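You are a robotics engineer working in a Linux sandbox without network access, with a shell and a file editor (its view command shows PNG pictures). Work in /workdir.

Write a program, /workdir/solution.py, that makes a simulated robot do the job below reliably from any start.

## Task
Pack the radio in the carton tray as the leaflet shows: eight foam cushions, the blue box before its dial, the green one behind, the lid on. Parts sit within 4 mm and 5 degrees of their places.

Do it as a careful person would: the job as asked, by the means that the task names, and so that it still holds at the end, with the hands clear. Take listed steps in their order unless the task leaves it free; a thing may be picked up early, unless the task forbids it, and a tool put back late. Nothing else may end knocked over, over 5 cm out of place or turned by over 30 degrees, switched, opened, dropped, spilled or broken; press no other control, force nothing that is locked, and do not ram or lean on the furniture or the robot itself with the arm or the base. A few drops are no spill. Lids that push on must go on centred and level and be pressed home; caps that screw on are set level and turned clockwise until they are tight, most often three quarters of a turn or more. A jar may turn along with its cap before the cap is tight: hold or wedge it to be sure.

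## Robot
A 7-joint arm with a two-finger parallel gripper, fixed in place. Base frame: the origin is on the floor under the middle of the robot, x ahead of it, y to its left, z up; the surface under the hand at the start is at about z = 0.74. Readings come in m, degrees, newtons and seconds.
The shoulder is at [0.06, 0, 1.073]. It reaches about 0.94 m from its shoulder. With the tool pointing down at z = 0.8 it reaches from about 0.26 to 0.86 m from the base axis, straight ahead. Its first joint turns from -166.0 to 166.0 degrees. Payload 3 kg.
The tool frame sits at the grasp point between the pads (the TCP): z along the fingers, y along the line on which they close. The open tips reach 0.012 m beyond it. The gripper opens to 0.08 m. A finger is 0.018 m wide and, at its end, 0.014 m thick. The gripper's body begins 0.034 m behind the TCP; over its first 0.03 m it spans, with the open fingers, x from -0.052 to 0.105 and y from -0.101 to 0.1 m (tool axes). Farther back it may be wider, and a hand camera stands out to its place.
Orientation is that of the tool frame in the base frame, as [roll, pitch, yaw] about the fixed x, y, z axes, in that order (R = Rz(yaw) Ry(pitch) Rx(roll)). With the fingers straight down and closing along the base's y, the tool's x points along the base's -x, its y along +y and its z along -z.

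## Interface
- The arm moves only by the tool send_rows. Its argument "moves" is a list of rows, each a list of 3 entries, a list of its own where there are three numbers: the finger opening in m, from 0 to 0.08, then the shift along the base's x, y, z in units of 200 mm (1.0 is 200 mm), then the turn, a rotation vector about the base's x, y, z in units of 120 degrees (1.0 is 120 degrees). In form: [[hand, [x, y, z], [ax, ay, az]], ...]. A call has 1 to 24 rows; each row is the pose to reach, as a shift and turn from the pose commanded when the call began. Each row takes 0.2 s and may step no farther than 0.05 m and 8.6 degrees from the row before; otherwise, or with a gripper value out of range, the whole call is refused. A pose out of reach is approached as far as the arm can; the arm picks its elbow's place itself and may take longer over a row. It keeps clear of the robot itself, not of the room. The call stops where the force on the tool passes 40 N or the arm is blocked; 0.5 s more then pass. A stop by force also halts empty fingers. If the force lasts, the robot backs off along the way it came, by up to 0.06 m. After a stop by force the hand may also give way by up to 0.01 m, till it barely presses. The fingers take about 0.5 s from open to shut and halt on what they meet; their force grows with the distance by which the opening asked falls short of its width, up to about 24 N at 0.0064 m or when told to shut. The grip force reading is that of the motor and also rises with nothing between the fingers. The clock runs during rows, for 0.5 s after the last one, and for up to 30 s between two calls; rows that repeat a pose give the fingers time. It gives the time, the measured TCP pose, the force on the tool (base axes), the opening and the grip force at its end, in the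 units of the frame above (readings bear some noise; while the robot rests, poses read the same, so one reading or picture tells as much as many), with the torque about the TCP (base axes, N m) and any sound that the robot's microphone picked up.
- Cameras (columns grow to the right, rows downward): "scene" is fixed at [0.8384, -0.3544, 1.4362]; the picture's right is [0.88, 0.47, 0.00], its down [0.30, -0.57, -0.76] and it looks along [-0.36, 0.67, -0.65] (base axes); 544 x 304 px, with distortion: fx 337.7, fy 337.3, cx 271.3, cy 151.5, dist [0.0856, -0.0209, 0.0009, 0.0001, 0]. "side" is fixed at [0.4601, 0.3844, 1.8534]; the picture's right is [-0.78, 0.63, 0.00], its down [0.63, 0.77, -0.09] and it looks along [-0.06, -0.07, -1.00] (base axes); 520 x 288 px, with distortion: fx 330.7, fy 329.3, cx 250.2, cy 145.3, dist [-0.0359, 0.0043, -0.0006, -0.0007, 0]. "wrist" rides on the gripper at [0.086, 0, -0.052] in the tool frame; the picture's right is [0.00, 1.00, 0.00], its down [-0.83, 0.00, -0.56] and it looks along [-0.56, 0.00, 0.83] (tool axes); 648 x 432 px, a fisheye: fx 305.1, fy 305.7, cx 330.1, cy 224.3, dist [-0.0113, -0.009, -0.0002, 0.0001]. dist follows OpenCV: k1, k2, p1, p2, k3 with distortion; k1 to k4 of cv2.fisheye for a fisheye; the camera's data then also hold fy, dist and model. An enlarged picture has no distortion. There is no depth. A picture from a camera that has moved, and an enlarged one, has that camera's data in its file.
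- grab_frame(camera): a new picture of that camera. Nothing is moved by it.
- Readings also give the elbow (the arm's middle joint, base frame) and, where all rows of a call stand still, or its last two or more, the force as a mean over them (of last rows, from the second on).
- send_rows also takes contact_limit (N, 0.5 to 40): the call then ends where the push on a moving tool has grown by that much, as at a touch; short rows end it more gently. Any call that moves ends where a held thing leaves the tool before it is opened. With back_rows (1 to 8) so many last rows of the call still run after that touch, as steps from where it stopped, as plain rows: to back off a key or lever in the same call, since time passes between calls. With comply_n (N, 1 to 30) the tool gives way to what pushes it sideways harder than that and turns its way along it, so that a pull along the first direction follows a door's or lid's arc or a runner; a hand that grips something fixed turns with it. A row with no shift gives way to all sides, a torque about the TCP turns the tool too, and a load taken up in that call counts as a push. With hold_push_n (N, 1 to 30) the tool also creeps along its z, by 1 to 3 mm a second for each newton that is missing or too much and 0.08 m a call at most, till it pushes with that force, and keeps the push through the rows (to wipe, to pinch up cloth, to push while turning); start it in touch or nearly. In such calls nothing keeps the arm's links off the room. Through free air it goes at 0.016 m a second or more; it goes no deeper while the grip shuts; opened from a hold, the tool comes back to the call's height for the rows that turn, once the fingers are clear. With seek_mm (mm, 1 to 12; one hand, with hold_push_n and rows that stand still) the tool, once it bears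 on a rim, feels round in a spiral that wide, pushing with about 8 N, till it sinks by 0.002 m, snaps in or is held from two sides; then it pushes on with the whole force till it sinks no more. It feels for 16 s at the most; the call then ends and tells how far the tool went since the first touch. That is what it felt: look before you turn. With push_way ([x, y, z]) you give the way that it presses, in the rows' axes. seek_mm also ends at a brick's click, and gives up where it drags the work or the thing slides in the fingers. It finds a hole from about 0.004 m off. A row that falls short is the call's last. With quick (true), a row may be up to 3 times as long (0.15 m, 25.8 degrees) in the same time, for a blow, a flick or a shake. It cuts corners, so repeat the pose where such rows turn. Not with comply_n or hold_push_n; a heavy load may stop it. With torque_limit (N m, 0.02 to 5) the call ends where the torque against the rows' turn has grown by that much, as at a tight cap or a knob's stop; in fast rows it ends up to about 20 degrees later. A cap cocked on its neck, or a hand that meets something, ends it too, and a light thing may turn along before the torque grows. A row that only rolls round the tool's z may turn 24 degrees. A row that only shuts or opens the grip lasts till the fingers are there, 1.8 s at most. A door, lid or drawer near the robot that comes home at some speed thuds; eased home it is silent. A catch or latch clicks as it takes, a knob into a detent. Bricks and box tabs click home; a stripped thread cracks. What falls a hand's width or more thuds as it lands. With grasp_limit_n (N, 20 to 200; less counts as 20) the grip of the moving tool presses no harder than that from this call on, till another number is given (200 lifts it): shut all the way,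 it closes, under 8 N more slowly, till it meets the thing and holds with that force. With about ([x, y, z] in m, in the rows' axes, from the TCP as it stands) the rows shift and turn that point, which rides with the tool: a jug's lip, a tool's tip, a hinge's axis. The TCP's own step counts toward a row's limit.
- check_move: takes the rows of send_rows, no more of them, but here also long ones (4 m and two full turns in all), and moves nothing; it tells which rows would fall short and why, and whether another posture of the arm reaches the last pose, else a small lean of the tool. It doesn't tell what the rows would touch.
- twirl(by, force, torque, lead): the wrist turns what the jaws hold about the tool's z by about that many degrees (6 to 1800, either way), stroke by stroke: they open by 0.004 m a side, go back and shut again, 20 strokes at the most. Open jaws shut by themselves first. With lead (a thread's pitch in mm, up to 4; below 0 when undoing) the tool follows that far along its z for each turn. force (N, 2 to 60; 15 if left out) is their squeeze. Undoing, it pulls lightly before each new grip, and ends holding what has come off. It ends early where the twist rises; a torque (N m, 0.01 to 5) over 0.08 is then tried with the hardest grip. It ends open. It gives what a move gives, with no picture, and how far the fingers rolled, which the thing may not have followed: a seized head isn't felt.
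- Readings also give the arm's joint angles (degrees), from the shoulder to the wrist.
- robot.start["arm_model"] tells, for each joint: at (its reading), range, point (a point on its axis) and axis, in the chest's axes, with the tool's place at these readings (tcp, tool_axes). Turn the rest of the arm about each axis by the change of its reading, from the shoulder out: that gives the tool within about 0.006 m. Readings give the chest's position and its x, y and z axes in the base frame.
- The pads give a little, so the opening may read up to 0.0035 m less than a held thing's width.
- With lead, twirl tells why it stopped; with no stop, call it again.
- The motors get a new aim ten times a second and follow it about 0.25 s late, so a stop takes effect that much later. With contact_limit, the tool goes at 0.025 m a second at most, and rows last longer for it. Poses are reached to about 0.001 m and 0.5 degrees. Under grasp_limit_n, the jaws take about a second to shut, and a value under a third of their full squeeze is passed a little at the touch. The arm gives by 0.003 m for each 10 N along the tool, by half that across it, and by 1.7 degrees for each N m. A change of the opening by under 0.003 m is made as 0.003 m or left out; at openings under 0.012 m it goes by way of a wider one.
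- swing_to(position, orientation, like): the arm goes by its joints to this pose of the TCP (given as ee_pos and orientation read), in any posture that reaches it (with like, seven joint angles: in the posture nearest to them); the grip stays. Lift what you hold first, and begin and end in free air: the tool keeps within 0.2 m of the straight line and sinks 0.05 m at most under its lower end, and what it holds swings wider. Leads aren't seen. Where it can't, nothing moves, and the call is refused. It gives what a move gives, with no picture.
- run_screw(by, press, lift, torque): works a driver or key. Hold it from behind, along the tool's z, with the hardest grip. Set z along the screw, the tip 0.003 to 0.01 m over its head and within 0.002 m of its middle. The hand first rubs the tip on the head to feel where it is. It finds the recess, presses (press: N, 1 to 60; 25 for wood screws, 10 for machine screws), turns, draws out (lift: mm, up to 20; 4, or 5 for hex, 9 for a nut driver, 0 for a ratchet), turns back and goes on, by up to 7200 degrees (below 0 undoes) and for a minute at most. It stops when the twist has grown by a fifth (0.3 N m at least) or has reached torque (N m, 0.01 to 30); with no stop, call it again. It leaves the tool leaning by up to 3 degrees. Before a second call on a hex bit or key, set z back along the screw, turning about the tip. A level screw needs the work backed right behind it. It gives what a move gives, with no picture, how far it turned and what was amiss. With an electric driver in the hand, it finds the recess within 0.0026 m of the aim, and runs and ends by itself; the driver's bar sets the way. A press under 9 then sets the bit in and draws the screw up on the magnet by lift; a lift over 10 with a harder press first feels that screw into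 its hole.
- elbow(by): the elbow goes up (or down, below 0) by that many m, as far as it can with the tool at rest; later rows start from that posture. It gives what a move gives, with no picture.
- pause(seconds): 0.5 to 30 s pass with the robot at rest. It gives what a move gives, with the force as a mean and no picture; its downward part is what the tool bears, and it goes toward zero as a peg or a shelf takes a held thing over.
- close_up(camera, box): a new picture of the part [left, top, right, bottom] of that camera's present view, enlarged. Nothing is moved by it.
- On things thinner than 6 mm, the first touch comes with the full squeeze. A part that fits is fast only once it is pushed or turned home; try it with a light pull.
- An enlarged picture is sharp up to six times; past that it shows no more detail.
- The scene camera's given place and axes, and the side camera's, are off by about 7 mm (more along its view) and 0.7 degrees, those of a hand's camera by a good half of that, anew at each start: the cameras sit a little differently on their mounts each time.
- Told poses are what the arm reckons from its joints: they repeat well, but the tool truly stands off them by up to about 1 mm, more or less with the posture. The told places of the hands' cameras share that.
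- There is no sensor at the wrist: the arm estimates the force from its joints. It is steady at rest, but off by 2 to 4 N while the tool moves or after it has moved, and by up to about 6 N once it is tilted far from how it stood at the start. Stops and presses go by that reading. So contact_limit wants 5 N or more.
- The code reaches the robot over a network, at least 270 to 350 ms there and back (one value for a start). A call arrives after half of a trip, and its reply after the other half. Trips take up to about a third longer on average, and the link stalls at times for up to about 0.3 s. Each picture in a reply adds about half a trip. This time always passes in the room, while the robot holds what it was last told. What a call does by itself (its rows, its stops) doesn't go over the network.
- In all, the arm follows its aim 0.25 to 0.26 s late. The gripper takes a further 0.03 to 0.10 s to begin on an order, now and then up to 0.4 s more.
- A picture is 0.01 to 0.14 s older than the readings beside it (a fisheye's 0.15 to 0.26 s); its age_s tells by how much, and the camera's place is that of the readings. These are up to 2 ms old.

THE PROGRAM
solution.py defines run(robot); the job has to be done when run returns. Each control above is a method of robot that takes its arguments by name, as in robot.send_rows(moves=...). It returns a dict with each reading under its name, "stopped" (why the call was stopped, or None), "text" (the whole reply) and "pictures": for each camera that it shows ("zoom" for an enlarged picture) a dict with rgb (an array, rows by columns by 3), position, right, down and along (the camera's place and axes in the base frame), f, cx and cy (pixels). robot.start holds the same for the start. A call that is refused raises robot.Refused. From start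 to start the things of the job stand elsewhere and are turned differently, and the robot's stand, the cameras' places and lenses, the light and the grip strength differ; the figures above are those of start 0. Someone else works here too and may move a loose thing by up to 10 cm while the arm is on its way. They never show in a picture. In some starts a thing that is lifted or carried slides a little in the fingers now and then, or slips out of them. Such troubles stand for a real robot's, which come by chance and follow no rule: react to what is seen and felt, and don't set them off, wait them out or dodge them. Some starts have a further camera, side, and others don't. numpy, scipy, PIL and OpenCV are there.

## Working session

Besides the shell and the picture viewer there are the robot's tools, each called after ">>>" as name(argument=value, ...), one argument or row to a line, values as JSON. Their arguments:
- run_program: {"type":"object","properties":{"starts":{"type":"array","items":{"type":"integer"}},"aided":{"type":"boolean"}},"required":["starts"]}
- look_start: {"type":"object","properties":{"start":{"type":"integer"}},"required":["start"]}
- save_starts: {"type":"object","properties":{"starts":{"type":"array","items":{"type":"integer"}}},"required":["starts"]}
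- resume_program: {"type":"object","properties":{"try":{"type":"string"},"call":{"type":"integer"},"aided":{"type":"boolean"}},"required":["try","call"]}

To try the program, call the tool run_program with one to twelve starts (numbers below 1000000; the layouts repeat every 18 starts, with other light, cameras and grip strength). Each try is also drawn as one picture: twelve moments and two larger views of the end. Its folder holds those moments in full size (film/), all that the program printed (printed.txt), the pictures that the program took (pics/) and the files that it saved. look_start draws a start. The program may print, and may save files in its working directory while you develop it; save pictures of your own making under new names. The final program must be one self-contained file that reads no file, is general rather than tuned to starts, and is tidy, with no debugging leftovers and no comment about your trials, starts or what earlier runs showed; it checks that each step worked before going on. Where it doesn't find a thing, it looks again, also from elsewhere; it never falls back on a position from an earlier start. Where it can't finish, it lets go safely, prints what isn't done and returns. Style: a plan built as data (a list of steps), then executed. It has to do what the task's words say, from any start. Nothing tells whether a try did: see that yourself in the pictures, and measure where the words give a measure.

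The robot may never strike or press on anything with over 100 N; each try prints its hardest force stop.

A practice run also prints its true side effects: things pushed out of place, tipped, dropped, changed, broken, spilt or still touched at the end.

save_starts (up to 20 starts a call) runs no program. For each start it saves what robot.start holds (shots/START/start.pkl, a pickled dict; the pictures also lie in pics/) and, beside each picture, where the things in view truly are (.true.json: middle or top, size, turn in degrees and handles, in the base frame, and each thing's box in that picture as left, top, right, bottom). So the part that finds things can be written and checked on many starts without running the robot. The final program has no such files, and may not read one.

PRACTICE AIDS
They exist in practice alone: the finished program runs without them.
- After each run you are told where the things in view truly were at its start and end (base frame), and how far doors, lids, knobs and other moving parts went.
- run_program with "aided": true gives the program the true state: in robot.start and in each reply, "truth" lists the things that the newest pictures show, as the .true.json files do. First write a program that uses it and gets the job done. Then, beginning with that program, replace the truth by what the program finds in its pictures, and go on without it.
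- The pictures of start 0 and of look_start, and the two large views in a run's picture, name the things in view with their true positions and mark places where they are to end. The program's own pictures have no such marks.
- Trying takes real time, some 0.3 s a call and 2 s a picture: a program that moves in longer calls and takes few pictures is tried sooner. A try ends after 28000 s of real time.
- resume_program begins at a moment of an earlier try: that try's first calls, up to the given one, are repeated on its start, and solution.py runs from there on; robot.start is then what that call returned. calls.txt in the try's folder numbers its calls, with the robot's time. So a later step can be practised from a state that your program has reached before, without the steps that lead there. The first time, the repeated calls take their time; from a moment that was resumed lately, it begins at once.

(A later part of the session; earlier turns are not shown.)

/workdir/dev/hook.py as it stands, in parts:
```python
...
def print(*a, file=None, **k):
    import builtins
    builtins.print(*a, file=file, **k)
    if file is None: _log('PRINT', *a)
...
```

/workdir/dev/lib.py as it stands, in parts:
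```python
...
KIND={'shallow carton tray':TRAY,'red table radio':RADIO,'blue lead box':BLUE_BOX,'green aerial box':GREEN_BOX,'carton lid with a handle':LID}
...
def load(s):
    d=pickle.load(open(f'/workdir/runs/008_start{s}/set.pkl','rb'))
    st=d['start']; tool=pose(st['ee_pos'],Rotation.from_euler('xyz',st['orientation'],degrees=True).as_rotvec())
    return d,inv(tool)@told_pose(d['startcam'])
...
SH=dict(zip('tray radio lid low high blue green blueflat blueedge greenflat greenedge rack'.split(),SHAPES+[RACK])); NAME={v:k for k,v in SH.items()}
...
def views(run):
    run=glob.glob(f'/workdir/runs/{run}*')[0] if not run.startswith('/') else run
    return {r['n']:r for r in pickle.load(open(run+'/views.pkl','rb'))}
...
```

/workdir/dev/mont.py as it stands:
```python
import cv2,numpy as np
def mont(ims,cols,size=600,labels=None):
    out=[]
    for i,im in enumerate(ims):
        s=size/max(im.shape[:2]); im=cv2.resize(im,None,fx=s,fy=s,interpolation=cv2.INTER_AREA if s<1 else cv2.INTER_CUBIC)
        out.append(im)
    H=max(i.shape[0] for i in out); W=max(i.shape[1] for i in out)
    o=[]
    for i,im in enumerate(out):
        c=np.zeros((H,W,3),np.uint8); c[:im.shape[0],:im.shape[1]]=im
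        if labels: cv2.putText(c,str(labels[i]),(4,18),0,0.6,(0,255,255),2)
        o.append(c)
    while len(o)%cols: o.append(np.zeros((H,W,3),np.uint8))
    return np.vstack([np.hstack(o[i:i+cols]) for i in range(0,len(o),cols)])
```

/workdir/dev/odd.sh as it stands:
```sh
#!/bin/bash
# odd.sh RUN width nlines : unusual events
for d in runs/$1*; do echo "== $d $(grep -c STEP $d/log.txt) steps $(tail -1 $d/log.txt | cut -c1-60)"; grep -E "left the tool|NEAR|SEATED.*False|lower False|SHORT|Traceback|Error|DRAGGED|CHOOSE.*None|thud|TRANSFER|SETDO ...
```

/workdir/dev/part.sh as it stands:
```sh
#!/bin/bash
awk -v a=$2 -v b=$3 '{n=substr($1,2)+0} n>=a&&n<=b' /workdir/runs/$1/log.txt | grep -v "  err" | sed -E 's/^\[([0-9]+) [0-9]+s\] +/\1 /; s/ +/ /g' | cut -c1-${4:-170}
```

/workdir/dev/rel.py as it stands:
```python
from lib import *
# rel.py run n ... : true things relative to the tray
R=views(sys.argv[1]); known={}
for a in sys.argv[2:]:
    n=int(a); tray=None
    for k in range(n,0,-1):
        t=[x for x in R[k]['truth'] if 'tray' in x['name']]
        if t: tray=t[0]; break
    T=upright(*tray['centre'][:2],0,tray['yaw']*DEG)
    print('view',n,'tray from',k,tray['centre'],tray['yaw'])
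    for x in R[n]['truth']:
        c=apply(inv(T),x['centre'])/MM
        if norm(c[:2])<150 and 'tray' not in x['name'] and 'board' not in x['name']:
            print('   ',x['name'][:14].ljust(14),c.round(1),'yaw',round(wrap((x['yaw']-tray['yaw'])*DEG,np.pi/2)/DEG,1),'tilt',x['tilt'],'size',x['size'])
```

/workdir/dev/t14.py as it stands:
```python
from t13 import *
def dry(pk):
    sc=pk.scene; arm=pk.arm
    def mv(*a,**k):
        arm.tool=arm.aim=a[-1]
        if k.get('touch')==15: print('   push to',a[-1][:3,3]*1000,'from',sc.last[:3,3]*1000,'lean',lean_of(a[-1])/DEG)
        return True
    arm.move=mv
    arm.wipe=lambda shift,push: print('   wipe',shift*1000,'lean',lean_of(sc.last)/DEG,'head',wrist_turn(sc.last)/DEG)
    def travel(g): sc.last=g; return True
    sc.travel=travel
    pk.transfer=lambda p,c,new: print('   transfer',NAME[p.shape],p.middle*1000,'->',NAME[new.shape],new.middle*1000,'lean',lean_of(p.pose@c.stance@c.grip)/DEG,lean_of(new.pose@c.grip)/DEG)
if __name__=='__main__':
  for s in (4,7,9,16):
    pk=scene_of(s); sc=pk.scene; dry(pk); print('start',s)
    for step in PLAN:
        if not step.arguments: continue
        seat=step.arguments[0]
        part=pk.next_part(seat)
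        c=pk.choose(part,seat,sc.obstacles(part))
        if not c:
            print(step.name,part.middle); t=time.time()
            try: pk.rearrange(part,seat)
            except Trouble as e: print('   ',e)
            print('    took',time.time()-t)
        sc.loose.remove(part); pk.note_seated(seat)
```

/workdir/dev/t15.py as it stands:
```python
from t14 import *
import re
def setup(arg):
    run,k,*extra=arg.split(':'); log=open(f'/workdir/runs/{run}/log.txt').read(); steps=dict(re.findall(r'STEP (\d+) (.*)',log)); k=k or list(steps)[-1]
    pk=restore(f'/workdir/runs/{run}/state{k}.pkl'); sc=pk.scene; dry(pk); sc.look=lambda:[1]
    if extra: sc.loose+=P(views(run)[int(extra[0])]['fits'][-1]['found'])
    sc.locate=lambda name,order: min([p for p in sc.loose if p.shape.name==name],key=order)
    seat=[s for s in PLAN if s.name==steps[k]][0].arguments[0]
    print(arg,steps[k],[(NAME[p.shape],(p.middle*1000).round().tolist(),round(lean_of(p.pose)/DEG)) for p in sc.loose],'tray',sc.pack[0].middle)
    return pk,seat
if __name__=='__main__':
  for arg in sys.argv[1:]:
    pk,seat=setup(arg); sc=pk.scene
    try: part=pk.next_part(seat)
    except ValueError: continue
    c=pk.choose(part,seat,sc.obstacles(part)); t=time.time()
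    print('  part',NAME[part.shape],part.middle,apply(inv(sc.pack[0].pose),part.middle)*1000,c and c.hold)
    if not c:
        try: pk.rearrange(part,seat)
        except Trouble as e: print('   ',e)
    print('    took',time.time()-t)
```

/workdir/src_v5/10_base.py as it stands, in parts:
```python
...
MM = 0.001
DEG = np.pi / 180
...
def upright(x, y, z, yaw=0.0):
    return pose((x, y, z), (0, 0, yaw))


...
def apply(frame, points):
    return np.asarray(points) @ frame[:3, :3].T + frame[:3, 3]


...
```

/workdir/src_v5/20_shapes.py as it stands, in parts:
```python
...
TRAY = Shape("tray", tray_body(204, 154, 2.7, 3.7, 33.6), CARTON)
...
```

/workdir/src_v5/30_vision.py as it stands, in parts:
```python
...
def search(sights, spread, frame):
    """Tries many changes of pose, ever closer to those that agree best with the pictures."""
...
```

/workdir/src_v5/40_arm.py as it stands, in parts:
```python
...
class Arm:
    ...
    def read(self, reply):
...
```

>>> run_program(
  starts=[74,75,76,77,78,79,80,81],
  aided=true,
)

```text
start 74: the program ran to its end; ended at 1317 s after 524 calls; force stops 0; side effects: none; picture: runs/044_start74/film.png
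truly, at the start (base frame, m): shallow carton tray middle [0.655, 0.389, 0.757], turned -29.0 degrees; foam cushion cap middle [0.236, 0.566, 0.777], turned -48.0 degrees; foam cushion cap middle [0.298, 0.498, 0.777], turned 42.0 degrees; foam cushion cap middle [0.36, 0.43, 0.777], turned 132.0 degrees; foam cushion cap middle [0.434, 0.497, 0.777], turned -138.0 degrees; foam cushion cap middle [0.372, 0.565, 0.777], turned 174.0 degrees; foam cushion cap middle [0.31, 0.633, 0.777], turned -92.0 degrees; foam cushion cap middle [0.445, 0.633, 0.777], turned 0.0 degrees; foam cushion cap middle [0.507, 0.565, 0.777], turned 87.0 degrees; red table radio middle [0.693, 0.085, 0.802], turned -11.0 degrees; blue lead box middle [0.794, -0.016, 0.811], turned 43.0 degrees; green aerial box middle [0.824, -0.049, 0.811], turned 43.0 degrees; carton lid with a handle middle [0.873, 0.164, 0.773], turned -47.0 degrees; board for foam cushions middle [0.386, 0.579, 0.744], turned -48.0 degrees
truly, at the end (base frame, m): shallow carton tray middle [0.653, 0.389, 0.757], turned -29.0 degrees; foam cushion cap middle [0.569, 0.382, 0.772], turned -29.0 degrees; foam cushion cap middle [0.613, 0.463, 0.772], turned -119.0 degrees; foam cushion cap middle [0.694, 0.314, 0.772], turned 61.0 degrees; foam cushion cap middle [0.738, 0.395, 0.772], turned 151.0 degrees; foam cushion cap middle [0.569, 0.382, 0.842], turned 21.0 degrees; foam cushion cap middle [0.737, 0.394, 0.842], turned -170.0 degrees; foam cushion cap middle [0.693, 0.315, 0.842], turned 100.0 degrees; foam cushion cap middle [0.613, 0.461, 0.842], turned -65.0 degrees; red table radio middle [0.653, 0.388, 0.815], turned -28.0 degrees; blue lead box middle [0.623, 0.33, 0.804], turned -28.0 degrees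; green aerial box middle [0.686, 0.445, 0.804], turned -29.0 degrees; carton lid with a handle middle [0.653, 0.389, 0.872], turned -29.0 degrees; board for the radio middle [0.824, 0.106, 0.755], turned -47.0 degrees; leaflet for the packed radio middle [0.814, 0.564, 0.873], turned -44.0 degrees

start 75: the program ran to its end; ended at 1527 s after 580 calls; force stops 0; side effects: none; picture: runs/044_start75/film.png
truly, at the start (base frame, m): shallow carton tray middle [0.475, 0.514, 0.757], turned -111.0 degrees; foam cushion cap middle [0.078, 0.685, 0.777], turned -50.0 degrees; foam cushion cap middle [0.138, 0.615, 0.777], turned 40.0 degrees; foam cushion cap middle [0.198, 0.545, 0.777], turned 130.0 degrees; foam cushion cap middle [0.274, 0.61, 0.777], turned -140.0 degrees; foam cushion cap middle [0.214, 0.68, 0.777], turned 172.0 degrees; foam cushion cap middle [0.154, 0.75, 0.777], turned -94.0 degrees; foam cushion cap middle [0.29, 0.745, 0.777], turned -2.0 degrees; foam cushion cap middle [0.35, 0.675, 0.777], turned 85.0 degrees; red table radio middle [0.582, 0.209, 0.802], turned 106.0 degrees; blue lead box middle [0.686, 0.113, 0.811], turned 45.0 degrees; green aerial box middle [0.717, 0.082, 0.811], turned 45.0 degrees; carton lid with a handle middle [0.757, 0.297, 0.773], turned -45.0 degrees; board for the radio middle [0.711, 0.237, 0.755], turned -45.0 degrees
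truly, at the end (base frame, m): shallow carton tray middle [0.476, 0.512, 0.757], turned -110.0 degrees; foam cushion cap middle [0.408, 0.461, 0.772], turned -20.0 degrees; foam cushion cap middle [0.457, 0.594, 0.772], turned -110.0 degrees; foam cushion cap middle [0.543, 0.563, 0.772], turned -155.0 degrees; foam cushion cap middle [0.495, 0.43, 0.772], turned 70.0 degrees; foam cushion cap middle [0.458, 0.595, 0.842], turned -66.0 degrees; foam cushion cap middle [0.409, 0.463, 0.842], turned 22.0 degrees; foam cushion cap middle [0.543, 0.563, 0.842], turned -153.0 degrees; foam cushion cap middle [0.494, 0.431, 0.842], turned 117.0 degrees; red table radio middle [0.476, 0.512, 0.815], turned 70.0 degrees; blue lead box middle [0.537, 0.49, 0.804], turned 70.0 degrees; green aerial box middle [0.416, 0.534, 0.804], turned 70.0 degrees; carton lid with a handle middle [0.476, 0.512, 0.872], turned -110.0 degrees; board for the radio middle [0.711, 0.237, 0.755], turned -45.0 degrees; leaflet for the packed radio middle [0.671, 0.692, 0.873], turned -46.0 degrees

start 76: the program ran to its end; ended at 1033 s after 422 calls; force stops 0; side effects: none; picture: runs/044_start76/film.png
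truly, at the start (base frame, m): shallow carton tray middle [0.579, 0.498, 0.757], turned -44.0 degrees; foam cushion cap middle [0.188, 0.628, 0.777], turned -41.0 degrees; foam cushion cap middle [0.257, 0.568, 0.777], turned 49.0 degrees; foam cushion cap middle [0.326, 0.507, 0.777], turned 139.0 degrees; foam cushion cap middle [0.392, 0.582, 0.777], turned -131.0 degrees; foam cushion cap middle [0.323, 0.643, 0.777], turned -179.0 degrees; foam cushion cap middle [0.254, 0.703, 0.777], turned -85.0 degrees; foam cushion cap middle [0.389, 0.718, 0.777], turned 7.0 degrees; foam cushion cap middle [0.458, 0.657, 0.777], turned 93.0 degrees; red table radio middle [0.681, 0.18, 0.802], turned 132.0 degrees; blue lead box middle [0.76, 0.109, 0.811], turned 47.0 degrees; green aerial box middle [0.792, 0.079, 0.811], turned 47.0 degrees; carton lid with a handle middle [0.859, 0.262, 0.773], turned -26.0 degrees; board for foam cushions middle [0.336, 0.658, 0.744], turned -41.0 degrees
truly, at the end (base frame, m): shallow carton tray middle [0.581, 0.498, 0.757], turned -44.0 degrees; foam cushion cap middle [0.601, 0.415, 0.772], turned 46.0 degrees; foam cushion cap middle [0.498, 0.514, 0.772], turned -44.0 degrees; foam cushion cap middle [0.562, 0.58, 0.772], turned -134.0 degrees; foam cushion cap middle [0.664, 0.481, 0.772], turned 136.0 degrees; foam cushion cap middle [0.601, 0.415, 0.842], turned 87.0 degrees; foam cushion cap middle [0.562, 0.578, 0.842], turned -81.0 degrees; foam cushion cap middle [0.663, 0.48, 0.842], turned 166.0 degrees; foam cushion cap middle [0.499, 0.514, 0.842], turned 11.0 degrees; red table radio middle [0.581, 0.497, 0.815], turned -44.0 degrees; blue lead box middle [0.537, 0.45, 0.804], turned 136.0 degrees; green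 aerial box middle [0.625, 0.542, 0.804], turned 136.0 degrees; carton lid with a handle middle [0.581, 0.495, 0.872], turned 136.0 degrees; board for foam cushions middle [0.336, 0.658, 0.744], turned -41.0 degrees; leaflet for the packed radio middle [0.741, 0.691, 0.873], turned -45.0 degrees

start 77: the program ran to its end; ended at 1109 s after 459 calls; force stops 0; side effects: none; picture: runs/044_start77/film.png
truly, at the start (base frame, m): shallow carton tray middle [0.569, 0.313, 0.757], turned -24.0 degrees; foam cushion cap middle [0.176, 0.44, 0.777], turned -35.0 degrees; foam cushion cap middle [0.251, 0.387, 0.777], turned 55.0 degrees; foam cushion cap middle [0.326, 0.334, 0.777], turned 145.0 degrees; foam cushion cap middle [0.384, 0.416, 0.777], turned -125.0 degrees; foam cushion cap middle [0.308, 0.469, 0.777], turned -173.0 degrees; foam cushion cap middle [0.233, 0.522, 0.777], turned -79.0 degrees; foam cushion cap middle [0.366, 0.55, 0.777], turned 13.0 degrees; foam cushion cap middle [0.441, 0.498, 0.777], turned 99.0 degrees; red table radio middle [0.6, 0.021, 0.802], turned -45.0 degrees; blue lead box middle [0.684, -0.062, 0.811], turned 45.0 degrees; green aerial box middle [0.715, -0.093, 0.811], turned 45.0 degrees; carton lid with a handle middle [0.754, 0.122, 0.773], turned -45.0 degrees; board for foam cushions middle [0.32, 0.485, 0.744], turned -35.0 degrees; leaflet for the packed radio middle [0.74, 0.5, 0.873], turned -44.0 degrees
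truly, at the end (base frame, m): shallow carton tray middle [0.57, 0.311, 0.757], turned -25.0 degrees; foam cushion cap middle [0.616, 0.239, 0.772], turned 65.0 degrees; foam cushion cap middle [0.487, 0.298, 0.772], turned -25.0 degrees; foam cushion cap middle [0.525, 0.382, 0.772], turned -115.0 degrees; foam cushion cap middle [0.654, 0.323, 0.772], turned 155.0 degrees; foam cushion cap middle [0.616, 0.239, 0.842], turned 111.0 degrees; foam cushion cap middle [0.526, 0.381, 0.842], turned -73.0 degrees; foam cushion cap middle [0.654, 0.322, 0.842], turned -164.0 degrees; foam cushion cap middle [0.488, 0.298, 0.842], turned 26.0 degrees; red table radio middle [0.571, 0.31, 0.815], turned -25.0 degrees; blue lead box middle [0.545, 0.251, 0.804], turned -25.0 degrees; green aerial box middle [0.598, 0.369, 0.804], turned -24.0 degrees; carton lid with a handle middle [0.571, 0.31, 0.872], turned -25.0 degrees; board for the radio middle [0.708, 0.062, 0.755], turned -45.0 degrees; leaflet for the packed radio middle [0.74, 0.5, 0.873], turned -44.0 degrees

start 78: the program ran to its end; ended at 1175 s after 461 calls; force stops 0; side effects: none; picture: runs/044_start78/film.png
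truly, at the start (base frame, m): shallow carton tray middle [0.46, 0.366, 0.757], turned -88.0 degrees; foam cushion cap middle [0.093, 0.628, 0.777], turned -49.0 degrees; foam cushion cap middle [0.153, 0.559, 0.777], turned 41.0 degrees; foam cushion cap middle [0.213, 0.49, 0.777], turned 131.0 degrees; foam cushion cap middle [0.289, 0.555, 0.777], turned -139.0 degrees; foam cushion cap middle [0.228, 0.625, 0.777], turned 173.0 degrees; foam cushion cap middle [0.168, 0.694, 0.777], turned -93.0 degrees; foam cushion cap middle [0.304, 0.69, 0.777], turned -1.0 degrees; foam cushion cap middle [0.364, 0.621, 0.777], turned 85.0 degrees; red table radio middle [0.59, 0.133, 0.802], turned -61.0 degrees; blue lead box middle [0.677, 0.034, 0.811], turned 39.0 degrees; green aerial box middle [0.704, 0.0, 0.811], turned 39.0 degrees; carton lid with a handle middle [0.766, 0.21, 0.773], turned -51.0 degrees; board for foam cushions middle [0.243, 0.638, 0.744], turned -49.0 degrees
truly, at the end (base frame, m): shallow carton tray middle [0.46, 0.367, 0.757], turned -88.0 degrees; foam cushion cap middle [0.416, 0.295, 0.772], turned 50.0 degrees; foam cushion cap middle [0.412, 0.436, 0.772], turned -88.0 degrees; foam cushion cap middle [0.504, 0.439, 0.772], turned -178.0 degrees; foam cushion cap middle [0.508, 0.297, 0.772], turned 92.0 degrees; foam cushion cap middle [0.507, 0.298, 0.842], turned -179.0 degrees; foam cushion cap middle [0.396, 0.849, 0.768], turned 34.0 degrees; foam cushion cap middle [0.416, 0.296, 0.842], turned 22.0 degrees; foam cushion cap middle [0.413, 0.436, 0.842], turned 13.0 degrees; red table radio middle [0.46, 0.367, 0.815], turned -89.0 degrees; blue lead box middle [0.395, 0.365, 0.804], turned 92.0 degrees; green aerial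 box middle [0.524, 0.369, 0.804], turned 92.0 degrees; carton lid with a handle middle [0.766, 0.21, 0.773], turned -51.0 degrees; board for foam cushions middle [0.243, 0.638, 0.744], turned -49.0 degrees; leaflet for the packed radio middle [0.679, 0.624, 0.873], turned -45.0 degrees
Stopped because the cushion can't be gripped where it is. Not done: high cushion 4, lid

start 79: the program ran to its end; ended at 1619 s after 606 calls; force stops 0; side effects: none; picture: runs/044_start79/film.png
truly, at the start (base frame, m): shallow carton tray middle [0.612, 0.395, 0.757], turned 29.0 degrees; foam cushion cap middle [0.258, 0.552, 0.777], turned -37.0 degrees; foam cushion cap middle [0.332, 0.496, 0.777], turned 53.0 degrees; foam cushion cap middle [0.405, 0.441, 0.777], turned 143.0 degrees; foam cushion cap middle [0.465, 0.52, 0.777], turned -127.0 degrees; foam cushion cap middle [0.392, 0.576, 0.777], turned -175.0 degrees; foam cushion cap middle [0.319, 0.631, 0.777], turned -81.0 degrees; foam cushion cap middle [0.452, 0.655, 0.777], turned 11.0 degrees; foam cushion cap middle [0.526, 0.6, 0.777], turned 97.0 degrees; red table radio middle [0.766, 0.1, 0.802], turned -50.0 degrees; blue lead box middle [0.842, 0.01, 0.811], turned 40.0 degrees; green aerial box middle [0.87, -0.024, 0.811], turned 40.0 degrees; carton lid with a handle middle [0.927, 0.187, 0.773], turned -50.0 degrees; board for foam cushions middle [0.404, 0.592, 0.744], turned -37.0 degrees
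truly, at the end (base frame, m): shallow carton tray middle [0.609, 0.395, 0.757], turned 29.0 degrees; foam cushion cap middle [0.524, 0.401, 0.772], turned -61.0 degrees; foam cushion cap middle [0.648, 0.47, 0.772], turned -151.0 degrees; foam cushion cap middle [0.569, 0.32, 0.772], turned 29.0 degrees; foam cushion cap middle [0.693, 0.389, 0.772], turned 119.0 degrees; foam cushion cap middle [0.526, 0.4, 0.842], turned -61.0 degrees; foam cushion cap middle [0.693, 0.39, 0.842], turned 168.0 degrees; foam cushion cap middle [0.649, 0.469, 0.842], turned -105.0 degrees; foam cushion cap middle [0.57, 0.322, 0.842], turned 72.0 degrees; red table radio middle [0.609, 0.395, 0.815], turned 29.0 degrees; blue lead box middle [0.641, 0.339, 0.804], turned 30.0 degrees; green aerial box middle [0.578, 0.451, 0.804], turned 29.0 degrees; carton lid with a handle middle [0.608, 0.396, 0.872], turned 29.0 degrees; board for foam cushions middle [0.404, 0.592, 0.744], turned -37.0 degrees

start 80: the program ran to its end; ended at 1411 s after 541 calls; force stops 0; side effects: none; picture: runs/044_start80/film.png
truly, at the start (base frame, m): shallow carton tray middle [0.523, 0.368, 0.757], turned 124.0 degrees; foam cushion cap middle [0.054, 0.572, 0.777], turned -41.0 degrees; foam cushion cap middle [0.123, 0.511, 0.777], turned 49.0 degrees; foam cushion cap middle [0.192, 0.451, 0.777], turned 139.0 degrees; foam cushion cap middle [0.258, 0.526, 0.777], turned -131.0 degrees; foam cushion cap middle [0.189, 0.587, 0.777], turned -179.0 degrees; foam cushion cap middle [0.119, 0.647, 0.777], turned -85.0 degrees; foam cushion cap middle [0.255, 0.662, 0.777], turned 7.0 degrees; foam cushion cap middle [0.324, 0.601, 0.777], turned 93.0 degrees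; red table radio middle [0.566, 0.09, 0.802], turned -50.0 degrees; blue lead box middle [0.642, 0.0, 0.811], turned 40.0 degrees; green aerial box middle [0.671, -0.034, 0.811], turned 40.0 degrees; carton lid with a handle middle [0.729, 0.177, 0.773], turned -50.0 degrees; board for the radio middle [0.678, 0.121, 0.755], turned -50.0 degrees
truly, at the end (base frame, m): shallow carton tray middle [0.523, 0.368, 0.757], turned 125.0 degrees; foam cushion cap middle [0.525, 0.284, 0.772], turned 35.0 degrees; foam cushion cap middle [0.445, 0.4, 0.772], turned -7.0 degrees; foam cushion cap middle [0.52, 0.453, 0.772], turned -146.0 degrees; foam cushion cap middle [0.601, 0.336, 0.772], turned 125.0 degrees; foam cushion cap middle [0.446, 0.401, 0.842], turned -20.0 degrees; foam cushion cap middle [0.525, 0.285, 0.842], turned 34.0 degrees; foam cushion cap middle [0.521, 0.453, 0.842], turned -105.0 degrees; foam cushion cap middle [0.6, 0.336, 0.842], turned 176.0 degrees; red table radio middle [0.523, 0.369, 0.815], turned 124.0 degrees; blue lead box middle [0.577, 0.404, 0.804], turned 125.0 degrees; green aerial box middle [0.47, 0.331, 0.804], turned 124.0 degrees; carton lid with a handle middle [0.523, 0.369, 0.872], turned 124.0 degrees; leaflet for the packed radio middle [0.623, 0.6, 0.873], turned -46.0 degrees; board for foam cushions middle [0.202, 0.602, 0.744], turned -41.0 degrees; board for the radio middle [0.678, 0.121, 0.755], turned -50.0 degrees

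start 81: the program ran to its end; ended at 1189 s after 489 calls; force stops 0; side effects: none; picture: runs/044_start81/film.png
truly, at the start (base frame, m): shallow carton tray middle [0.617, 0.341, 0.757], turned 50.0 degrees; foam cushion cap middle [0.291, 0.523, 0.777], turned -38.0 degrees; foam cushion cap middle [0.363, 0.466, 0.777], turned 52.0 degrees; foam cushion cap middle [0.436, 0.409, 0.777], turned 142.0 degrees; foam cushion cap middle [0.497, 0.488, 0.777], turned -128.0 degrees; foam cushion cap middle [0.425, 0.544, 0.777], turned -176.0 degrees; foam cushion cap middle [0.353, 0.601, 0.777], turned -82.0 degrees; foam cushion cap middle [0.487, 0.623, 0.777], turned 10.0 degrees; foam cushion cap middle [0.559, 0.566, 0.777], turned 96.0 degrees; red table radio middle [0.745, 0.13, 0.802], turned 107.0 degrees; blue lead box middle [0.832, 0.012, 0.811], turned 38.0 degrees; green aerial box middle [0.86, -0.022, 0.811], turned 38.0 degrees; carton lid with a handle middle [0.924, 0.187, 0.773], turned -52.0 degrees; board for foam cushions middle [0.437, 0.56, 0.744], turned -38.0 degrees
truly, at the end (base frame, m): shallow carton tray middle [0.619, 0.34, 0.757], turned 51.0 degrees; foam cushion cap middle [0.539, 0.313, 0.772], turned -39.0 degrees; foam cushion cap middle [0.627, 0.424, 0.772], turned -80.0 degrees; foam cushion cap middle [0.611, 0.256, 0.772], turned 51.0 degrees; foam cushion cap middle [0.699, 0.367, 0.772], turned 141.0 degrees; foam cushion cap middle [0.699, 0.366, 0.842], turned 179.0 degrees; foam cushion cap middle [0.628, 0.423, 0.842], turned -91.0 degrees; foam cushion cap middle [0.54, 0.313, 0.842], turned 16.0 degrees; foam cushion cap middle [0.611, 0.257, 0.842], turned 102.0 degrees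; red table radio middle [0.619, 0.34, 0.815], turned 51.0 degrees; blue lead box middle [0.668, 0.3, 0.804], turned 52.0 degrees; green aerial box middle [0.569, 0.38, 0.804], turned 51.0 degrees; carton lid with a handle middle [0.619, 0.339, 0.872], turned 51.0 degrees; board for the radio middle [0.871, 0.132, 0.755], turned -52.0 degrees
```

```bash
cd /workdir; for d in runs/044*; do echo "$(basename $d) drops $(grep -c MEDDLE $d/log.txt) real $(grep 'left the tool' $d/log.txt | grep -v MEDDLE | grep -c 'w 0.0[ $]') transfers $(grep -c TRANSFER $d/log.txt) $(grep SCORE $d/log.txt | cut -d' ' -f4- | cut -c1-130)"; done; dev/odd.sh 044_start78 200 30 | tail -8; cd dev; python t15.py 044_start78: | cut -c1-300
```

```text
044_start74 drops 4 real 0 transfers 4 low 1.3/0,0.7/0,1.3/0,0.7/0 high 1.3,0.9,0.7,2.7 radio 1.0/1 blue  2.6/1 green 1.7/0 lid 0.0/0
044_start75 drops 2 real 0 transfers 2 low 0.6/0,0.5/0,0.6/45,0.5/0 high 1.1,2.0,0.5,1.7 radio 0.0/0 blue  0.4/0 green 1.1/0 lid 0.0/0
044_start76 drops 3 real 0 transfers 0 low 1.1/0,0.4/0,0.5/0,0.8/0 high 1.1,2.4,2.0,1.1 radio 1.0/0 blue  1.7/0 green 3.0/0 lid 3.0/0
044_start77 drops 4 real 0 transfers 0 low 1.2/0,1.6/0,0.8/0,0.5/0 high 1.1,1.9,0.7,2.2 radio 1.4/0 blue  2.7/0 green 1.1/1 lid 1.4/0
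044_start78 drops 3 real 2 transfers 1 low 0.8/42,0.6/0,0.8/0,0.8/0,413.0/32 high 1.5,1.6,1.5 radio 0.0/1 blue  0.4/0 green 1.0/0 lid 357.9/37
044_start79 drops 3 real 0 transfers 3 low 0.7/0,0.9/0,0.5/0,0.5/0 high 1.6,0.9,0.7,1.8 radio 0.0/0 blue  1.0/1 green 1.0/0 lid 1.4/0
044_start80 drops 4 real 0 transfers 2 low 1.2/0,0.6/42,0.5/1,0.6/0 high 1.9,1.9,1.1,1.4 radio 1.0/1 blue  1.5/0 green 0.5/1 lid 1.0/1
044_start81 drops 4 real 0 transfers 1 low 0.9/0,1.0/41,1.0/0,0.9/0 high 0.5,1.1,1.6,1.5 radio 0.0/0 blue  1.8/1 green 1.1/0 lid 1.0/0
[409 1011s] TRANSFER low [420. 570. 768.] -> high lean 50 head 27
[416 1045s] SETDOWN [289.6 556.9 750. ] lean 40 head 81
[448 1124s] STOP row 5: the held thing left the tool [503.1 296.2 871.7] F [3.4, -1.5, 2.6] w 0.0485
[458 1150s] CHOOSE low (-70.1, 45.1, 52, 270) None
[458 1150s] DRAGGED from low [395.9 848.8 767.9] tilt 0
[458 1150s] DRAGGED to False [395.9 848.8 767.9] lean 20
[458 1150s] PRINT Stopped because the cushion can't be gripped where it is. Not done: high cushion 4, lid
[459 1174s] SCORE low 0.8/42,0.6/0,0.8/0,0.8/0,413.0/32 high 1.5,1.6,1.5 radio 0.0/1 blue  0.4/0 green 1.0/0 lid 357.9/37
044_start78: high cushion 4 [('lid', [768.0, 211.0, 756.0], 0), ('low', [396.0, 850.0, 768.0], 2)] tray [0.46 0.37 0.76]
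  part low [0.4  0.85 0.77] [484.09  48.96  28.15] None
    the cushion can't be gripped where it is
    took 17.578832387924194
```

View /workdir/runs/044_start78/film.png

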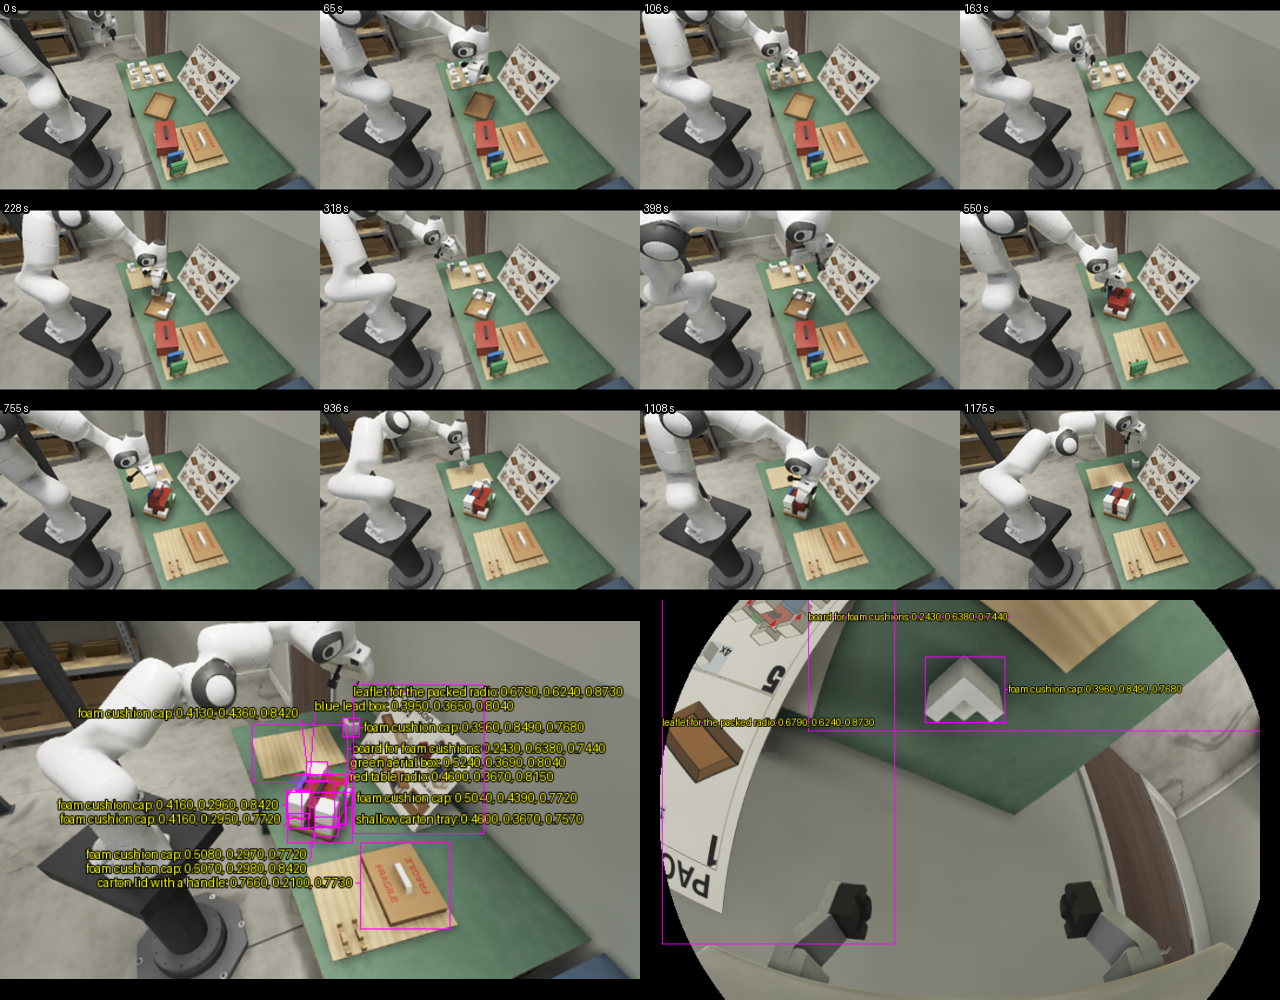

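```bash
cd /workdir; grep -E "left the tool|NEAR|TRANSFER|discover [0-9]" runs/044_start78/log.txt | grep -v "w 0.04[0-9]*$" | sed -E "s/ +/ /g; s/'foam c', //g" | cut -c1-230 | head -22; echo; dev/part.sh 044_start76 385 430 170 | grep -v -E "discover_level|adopt|inspect|is_seated (blue|green|high)" | tail -14
```

```text
[13 19s] discover 13 [('blue', [680, 35, 804], 0), ('green', [704, 0, 804], 0)] missing {}
[92 228s] STOP MEDDLE the held thing left the tool [408.5 465. 860.3] F [-1.8, -0.6, 0.2] w 0.0295
[104 257s] discover 10 [('green', [704, 0, 804], 0), ('low', [397, 447, 802], 0)] missing {}
[104 257s] NEAR [402. 445. 838.] [('shallo', [461, 366, 757], 0), ([397, 446, 802], 0), ([504, 438, 772], 0)]
[143 343s] STOP MEDDLE the held thing left the tool [187.2 595.5 870.3] F [-1.0, 0.7, -0.5] w 0.0295
[155 375s] discover 9 [('green', [704, 0, 804], 0), ('low', [107, 637, 777], 1)] missing {}
[155 375s] NEAR [196. 576. 848.] [([108, 637, 777], 90), ([228, 625, 777], 90), ([168, 694, 777], 90)]
[302 712s] STOP row 9: the held thing left the tool [345. 486.3 936.9] F [0.5, 1.0, 0.9] w 0.0 heard: thud
[314 743s] discover 4 [('high', [303, 690, 771], 0), ('low', [420, 570, 768], 1)] missing {}
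[314 743s] NEAR [344. 485. 910.] [([412, 436, 772], 0), ([420, 570, 768], 90), ([414, 435, 842], 90)]
[360 862s] STOP MEDDLE the held thing left the tool [169. 695.4 936.5] F [1.1, -0.2, -0.3] w 0.068
[372 896s] discover 3 [('low', [420, 570, 768], 1), ('high', [169, 698, 777], 1)] missing {}
[372 896s] NEAR [167. 695. 911.] [([170, 698, 777], 90)]
[388 947s] STOP row 9: the held thing left the tool [309.5 614.5 937.2] F [-1.1, -0.6, 0.1] w 0.0 heard: thud
[400 980s] discover 3 [('low', [420, 570, 768], 1), ('low', [396, 850, 768], 2)] missing {}
[400 980s] NEAR [309. 613. 911.] [([420, 570, 768], 90)]
[409 1011s] TRANSFER low [420. 570. 768.] -> high lean 50 head 27

398 v114+115 see_group trayx12 0.75/1804 moved [-0.6 -0.4 -0.1][-0.2 -0.2 0.3] vs [ 1.6 -0.6 -0.3] yaw 0.6 tilt 0.3/0
398 v114+115 see_group radiox5 0.76/1065 moved [ 0.3 -0.2 0. ][ 0.3 0.1 -0. ] vs [ 1.2 -0.4 -0.1] yaw 0.2 tilt 0.4/0
398 STEP 17 lid
400 CHOOSE lid (0, 0, 85.5, 0) ((0, 0, 30), 'head -89 pitch -25')
402 v117 pick lidx1 0.83/105 moved [0.1 0.4 0.2][-0.1 0.1 -0. ] vs [-0.2 -0.1 -0.2] yaw -0.1 tilt 0.2/0
405 fingers 0 -> 16.0 F [0. 1.4 0.2]
410 v118 see_held lidx1 0.69/85 moved [ 0. -1.5 -0.1][-0.2 -0.1 -0. ] vs [ 0.7 1.5 -0.6] yaw 0.1 tilt 0.1/0
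412 STOP row 3: touch [581.4 495.4 891.8] F [-0.8, -0.1, 2.3] w 0.016
412 lower True [0.3 0. 3.3][-0. 0. -0.1] [-0.8 -0.1 2.3]
419 v119+120 see_group trayx13 0.71/1295 moved [ 0.4 -0.1 0.1][-0.3 -0.4 0.1] vs [ 1.3 -0.2 -0.1] yaw 0.6 tilt 0.4/0
419 v119+120 see_group radiox5 0.71/247 moved [ 0.2 0.1 -0.1][0. 0.1 0.1] vs [ 1.1 -0.2 -0.2] yaw 0.4 tilt 0.1/0
419 v119+120 is_seated lidx1 0.68/432 moved [ 1.3 -0.8 0.4][ 0.1 0. -0.2] vs [ 1.3 0.3 -0.4] yaw 0.2 tilt 0.2/0
420 SCORE low 1.1/0,0.4/0,0.5/0,0.8/0 high 1.1,2.4,2.0,1.1 radio 1.0/0 blue 1.7/0 green 3.0/0 lid 3.0/0
420 END real 1202 cpu 136
```

```bash
cd /workdir; cat > dev/t26.py <<'E'
import re,glob,collections,numpy as np
D=collections.defaultdict(list)
for f in sorted(glob.glob('/workdir/runs/0[3-9][0-9]_*/log.txt')):
    s=open(f).read()
    m=re.search(r'SCORE (.*)',s)
    if not m or 'PRINT' in s or 'Traceback' in s: continue
    for k,v in re.findall(r'(low|high|radio|blue|green|lid) +(\S+)',m[1]):
        for x in v.split(','): D[k].append((float(re.match(r'[\d.]+',x)[0]),f.split('/')[3]))
for k,v in D.items():
    v.sort(); a=np.array([x[0] for x in v]); print(k,len(a),'rms %.2f'%np.sqrt((a[a<10]**2).mean()),np.percentile(a,[50,90]).round(1),v[-4:])
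E
python dev/t26.py; grep -n "def \|precision" dev/rel.py | head; python - <<'E'
import json
L=json.load(open('/workdir/shots/0/pics/000_scene.true.json'))
print(L.keys()); print(L['things'][0]); print({k:v for k,v in L.items() if k!='things'})
E
```

```text
low 156 rms 0.81 [0.7 1.2] [(1.4, '043_start72'), (1.6, '044_start77'), (1.8, '043_start67'), (1.8, '043_start69')]
high 156 rms 1.52 [1.4 2.1] [(2.7, '031_start44'), (2.7, '044_start74'), (2.9, '043_start72'), (3.2, '031_start40')]
radio 39 rms 0.98 [1.  1.4] [(1.4, '043_start63'), (1.4, '043_start64'), (1.4, '043_start73'), (1.4, '044_start77')]
blue 39 rms 1.55 [1.3 2.4] [(2.6, '043_start69'), (2.6, '044_start74'), (2.7, '044_start77'), (3.3, '034_start54')]
green 39 rms 1.46 [1.1 2.1] [(2.1, '043_start62'), (2.4, '031_start47'), (2.9, '043_start73'), (3.0, '044_start76')]
lid 39 rms 1.56 [1.4 2.2] [(2.2, '031_start47'), (2.2, '043_start64'), (3.0, '044_start76'), (4.0, '031_start40')]
dict_keys(['time_s', 'things'])
{'name': 'shallow carton tray', 'centre': [0.51, 0.381, 0.757], 'size': [0.204, 0.154, 0.034], 'yaw': 83.0, 'tilt': 0, 'foot_top_z': [0.74, 0.774], 'box': [246, 125, 324, 179]}
{'time_s': 0.0}
```

```bash
cd /workdir; grep SCORE runs/031_start40/log.txt; dev/part.sh 031_start40 300 430 170 | grep -v -E "discover_level|adopt|inspect|is_seated (blue|green)" | tail -16; python - <<'E'
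import sys; sys.path.insert(0,'dev')
from lib import *
R=views('031_start40'); n=max(R); print([(x['name'][:8],x['centre'],x['yaw'],x['tilt']) for x in R[n]['truth'] if x['centre'][2]>0.8 or 'tray' in x['name']])
E
```

```text
[363 870s] SCORE low 0.7/0,0.4/0,1.0/0,0.8/0 high 3.2,1.9,2.2,2.0 radio 1.0/0 blue  0.4/0 green 2.1/0 lid 4.0/0
343 v97 see_held lidx1 0.59/79 moved [-0.3 -0.8 -0.5][-0.1 -0. 0.4] vs [-0.1 0.6 0.9] yaw 0.1 tilt 0.3/0
345 STOP row 3: touch [580. 497.4 892.2] F [0.7, 0.1, 0.1] w 0.016
345 lower True [ 0.1 -0.1 4.1][-0.3 0. -0.2] [0.7 0.1 0.1]
352 v98+99 see_group trayx13 0.72/1268 moved [-0.1 -0.2 0.2][-0.1 -0.3 0. ] vs [ 0.2 -0.1 -0. ] yaw 0.1 tilt 0.3/0
352 v98+99 see_group radiox5 0.70/244 moved [-0.1 0.1 -0.2][0.1 0.2 0.1] vs [-0.3 0.3 -0.3] yaw -0.6 tilt 0.2/0
352 v98+99 is_seated highx1 0.76/88 moved [ 0. 0.1 -0.1][-0. 0. 0.6] vs [ 0.3 0.4 -0.4] yaw 32.0 tilt 0.0/90
352 v98+99 is_seated highx1 0.73/92 moved [-0.1 -0.1 -0.2][-0. -0. 0.2] vs [ 0.1 0.4 -0.5] yaw -36.4 tilt 0.0/90
352 v98+99 is_seated lidx1 0.70/432 moved [ 0.6 -0.3 0.3][ 0. 0.1 -0.2] vs [ 1. 0.4 -0.5] yaw 0.1 tilt 0.1/0
352 STEP 19 tuck in the cushions
362 v100+101 see_group trayx13 0.66/1264 moved [0.8 0.3 0.2][-0.1 0.2 -0.1] vs [-0.3 -0.2 0. ] yaw -0.0 tilt 0.3/0
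362 v100+101 see_group radiox5 0.69/244 moved [-1.3 0.1 -1. ][0. 0.1 0.3] vs [-0.9 -0.5 -1.1] yaw -0.4 tilt 0.1/0
362 v100+101 is_seated highx1 0.74/89 moved [-0.5 -0.2 -0.2][-0. 0. 0.6] vs [ 1. 0.6 -0.5] yaw 17.2 tilt 0.0/90
362 v100+101 is_seated highx1 0.77/86 moved [-0.6 -0.8 -0.2][-0. 0. -0.] vs [ 0.7 0.3 -0.5] yaw 7.5 tilt 0.0/90
362 v100+101 is_seated lidx1 0.70/432 moved [-3.7 0.3 0.3][0. 0.1 0.4] vs [ 0.8 0.5 -0.5] yaw -0.6 tilt 0.1/0
363 SCORE low 0.7/0,0.4/0,1.0/0,0.8/0 high 3.2,1.9,2.2,2.0 radio 1.0/0 blue 0.4/0 green 2.1/0 lid 4.0/0
363 END real 917 cpu 84
[('shallow ', [0.581, 0.5, 0.757], -44.0, 0), ('foam cus', [0.597, 0.417, 0.842], -52.0, 90), ('foam cus', [0.56, 0.582, 0.842], -47.0, 90), ('foam cus', [0.662, 0.483, 0.842], 170.0, 90), ('foam cus', [0.496, 0.516, 0.842], 29.0, 90), ('red tabl', [0.58, 0.5, 0.815], -44.0, 0), ('blue lea', [0.536, 0.453, 0.804], 136.0, 0), ('green ae', [0.625, 0.545, 0.804], 136.0, 0), ('carton l', [0.577, 0.5, 0.872], 136.0, 0), ('leaflet ', [0.741, 0.691, 0.873], -45.0, 0)]
```

```bash
cd /workdir; cat > dev/t27.py <<'E'
from lib import *
out={k:[] for k in ('radio','blue','green','lid')}
for d in sorted(glob.glob('/workdir/runs/04[34]_*'))+sorted(glob.glob('/workdir/runs/031_*')):
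    if 'PRINT' in open(d+'/log.txt').read(): continue
    R=views(d); last={}
    for n,r in R.items():
        for f in r['fits']:
            if f['who']=='see_group' and f['parts'][0][0]=='tray' and len(f['views'])==2: tray=f['found'][0][1]
            if f['who']=='is_seated' and f['found'][0][0] in out and (f['found'][0][0]=='lid' or 'lid' not in [x[0] for x in f['others'] if x[1][2,3]>0.8]): last[f['found'][0][0]]=(f['found'][0][1],r['truth'])
    T={KIND[x['name']]:x for x in R[max(R)]['truth'] if x['name'] in KIND}
    if TRAY not in T: continue
    F=inv(upright(*T[TRAY]['centre'],T[TRAY]['yaw']*DEG))
    row=[]
    for k in out:
        if SH[k] not in T: continue
        c=apply(F,T[SH[k]]['centre'])/MM
        if k in('blue','green'): c[1]=np.sign(c[1])*(abs(c[1])-64.5)
        out[k].append(c[:2])
        if k=='blue': s=np.sign(apply(F,T[SH[k]]['centre'])[1])
for k,v in out.items():
    v=np.array(v); print(k,len(v),'rms x,y',np.sqrt((v**2).mean(0)),'max',abs(v).max(0))
E
cd dev; python t27.py; cd ..; grep -h -E "is_seated (blue|green)" runs/04[34]_*/log.txt | sed -E 's/.*moved \[ *([-0-9.]+) +([-0-9.]+) .*/\1 \2/' | awk '{a=sqrt($1*$1+$2*$2); if(a>1.2) print $0}' | tr '\n' ';'
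```

```text
radio 31 rms x,y [0.77 0.64] max [1.41 1.32]
blue 31 rms x,y [1.15 0.73] max [2.7  1.65]
green 31 rms x,y [1.01 0.85] max [2.9  2.28]
lid 31 rms x,y [1.28 1.08] max [2.88 2.78]
2.4 0.1;2.1 -0.8;-1.4 0.6;1.2 -0.3;1.4 0.5;-1.2 0.4;1.6 -0.2;1.6 -0.3;1.4 0.5;1.1 0.8;1.2 -0.3;1.1 -0.5;-1.4 0.3;1.2 -0.3;1.9 0.5;1.3 -0.1;1.3 -0.4;
```

```bash
cd /workdir; cat > dev/t28.py <<'E'
import re,glob,numpy as np,ast
rows=[]
for f in sorted(glob.glob('/workdir/runs/0[3-9][0-9]_*/log.txt')):
    L=open(f).read().split('\n'); step=''
    for i,l in enumerate(L):
        if 'STEP' in l: step=l.split(' ',4)[-1]
        if 'left the tool' in l and ('MEDDLE' in l or re.search(r'w 0.0( |$)',l) or re.search(r'w 0.00[0-3]',l)) and 'cushion' in step:
            near=next((m for m in L[i:i+400] if 'NEAR' in m),None); j=L.index(near) if near else i
            if not near: continue
            p=np.array(re.search(r'NEAR \[(.*?)\]',near)[1].split(),float)
            d=[m for m in L[i:j] if re.search(r'discover \d',m)]
            last=ast.literal_eval(re.search(r'\[\(.*\)\]',d[-1])[0])[-1] if d and '[(' in d[-1] else None
            rows.append(('forced' if 'MEDDLE' in l else 'REAL',step.split()[0],int(p[2]),int(np.hypot(*(np.array(last[1][:2])-p[:2]))) if last and 'missing {}' in d[-1] else -1,last and last[0],last and last[2],f.split('/')[3][:3]+'s'+f.split('/')[3][9:]))
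for k in sorted({r[:2] for r in rows}): print(k,' '.join(f'z{r[2]}:{r[3]}mm/{r[4][0] if r[4] else r[4]}{r[5]}'+(f'({r[6]})' if k[0]=='REAL' else '') for r in rows if r[:2]==k))
E
python dev/t28.py
```

```text
('REAL', 'high') z911:-1mm/h0(033s58) z810:28mm/h0(034s50) z910:114mm/l1(044s78) z911:252mm/l2(044s78)
('REAL', 'low') z850:84mm/h0(033s58) z850:-1mm/h0(033s58) z812:30mm/l1(039s61) z811:28mm/l0(043s65)
('forced', 'high') z911:94mm/l1 z910:58mm/h1 z845:139mm/l1 z911:-1mm/l0 z910:39mm/l1 z911:35mm/h1 z910:67mm/h1 z911:81mm/l0 z869:12mm/l1 z879:0mm/h1 z910:47mm/h1 z911:3mm/h1 z935:323mm/l0 z911:153mm/h1 z888:117mm/h11
('forced', 'low') z849:142mm/l1 z849:102mm/l0 z838:36mm/l1 z858:87mm/l9 z848:74mm/l0 z819:34mm/h1 z858:32mm/l0 z809:6mm/l0 z838:5mm/l0 z848:107mm/l1 z819:26mm/l40 z849:86mm/l0 z849:83mm/l1
```

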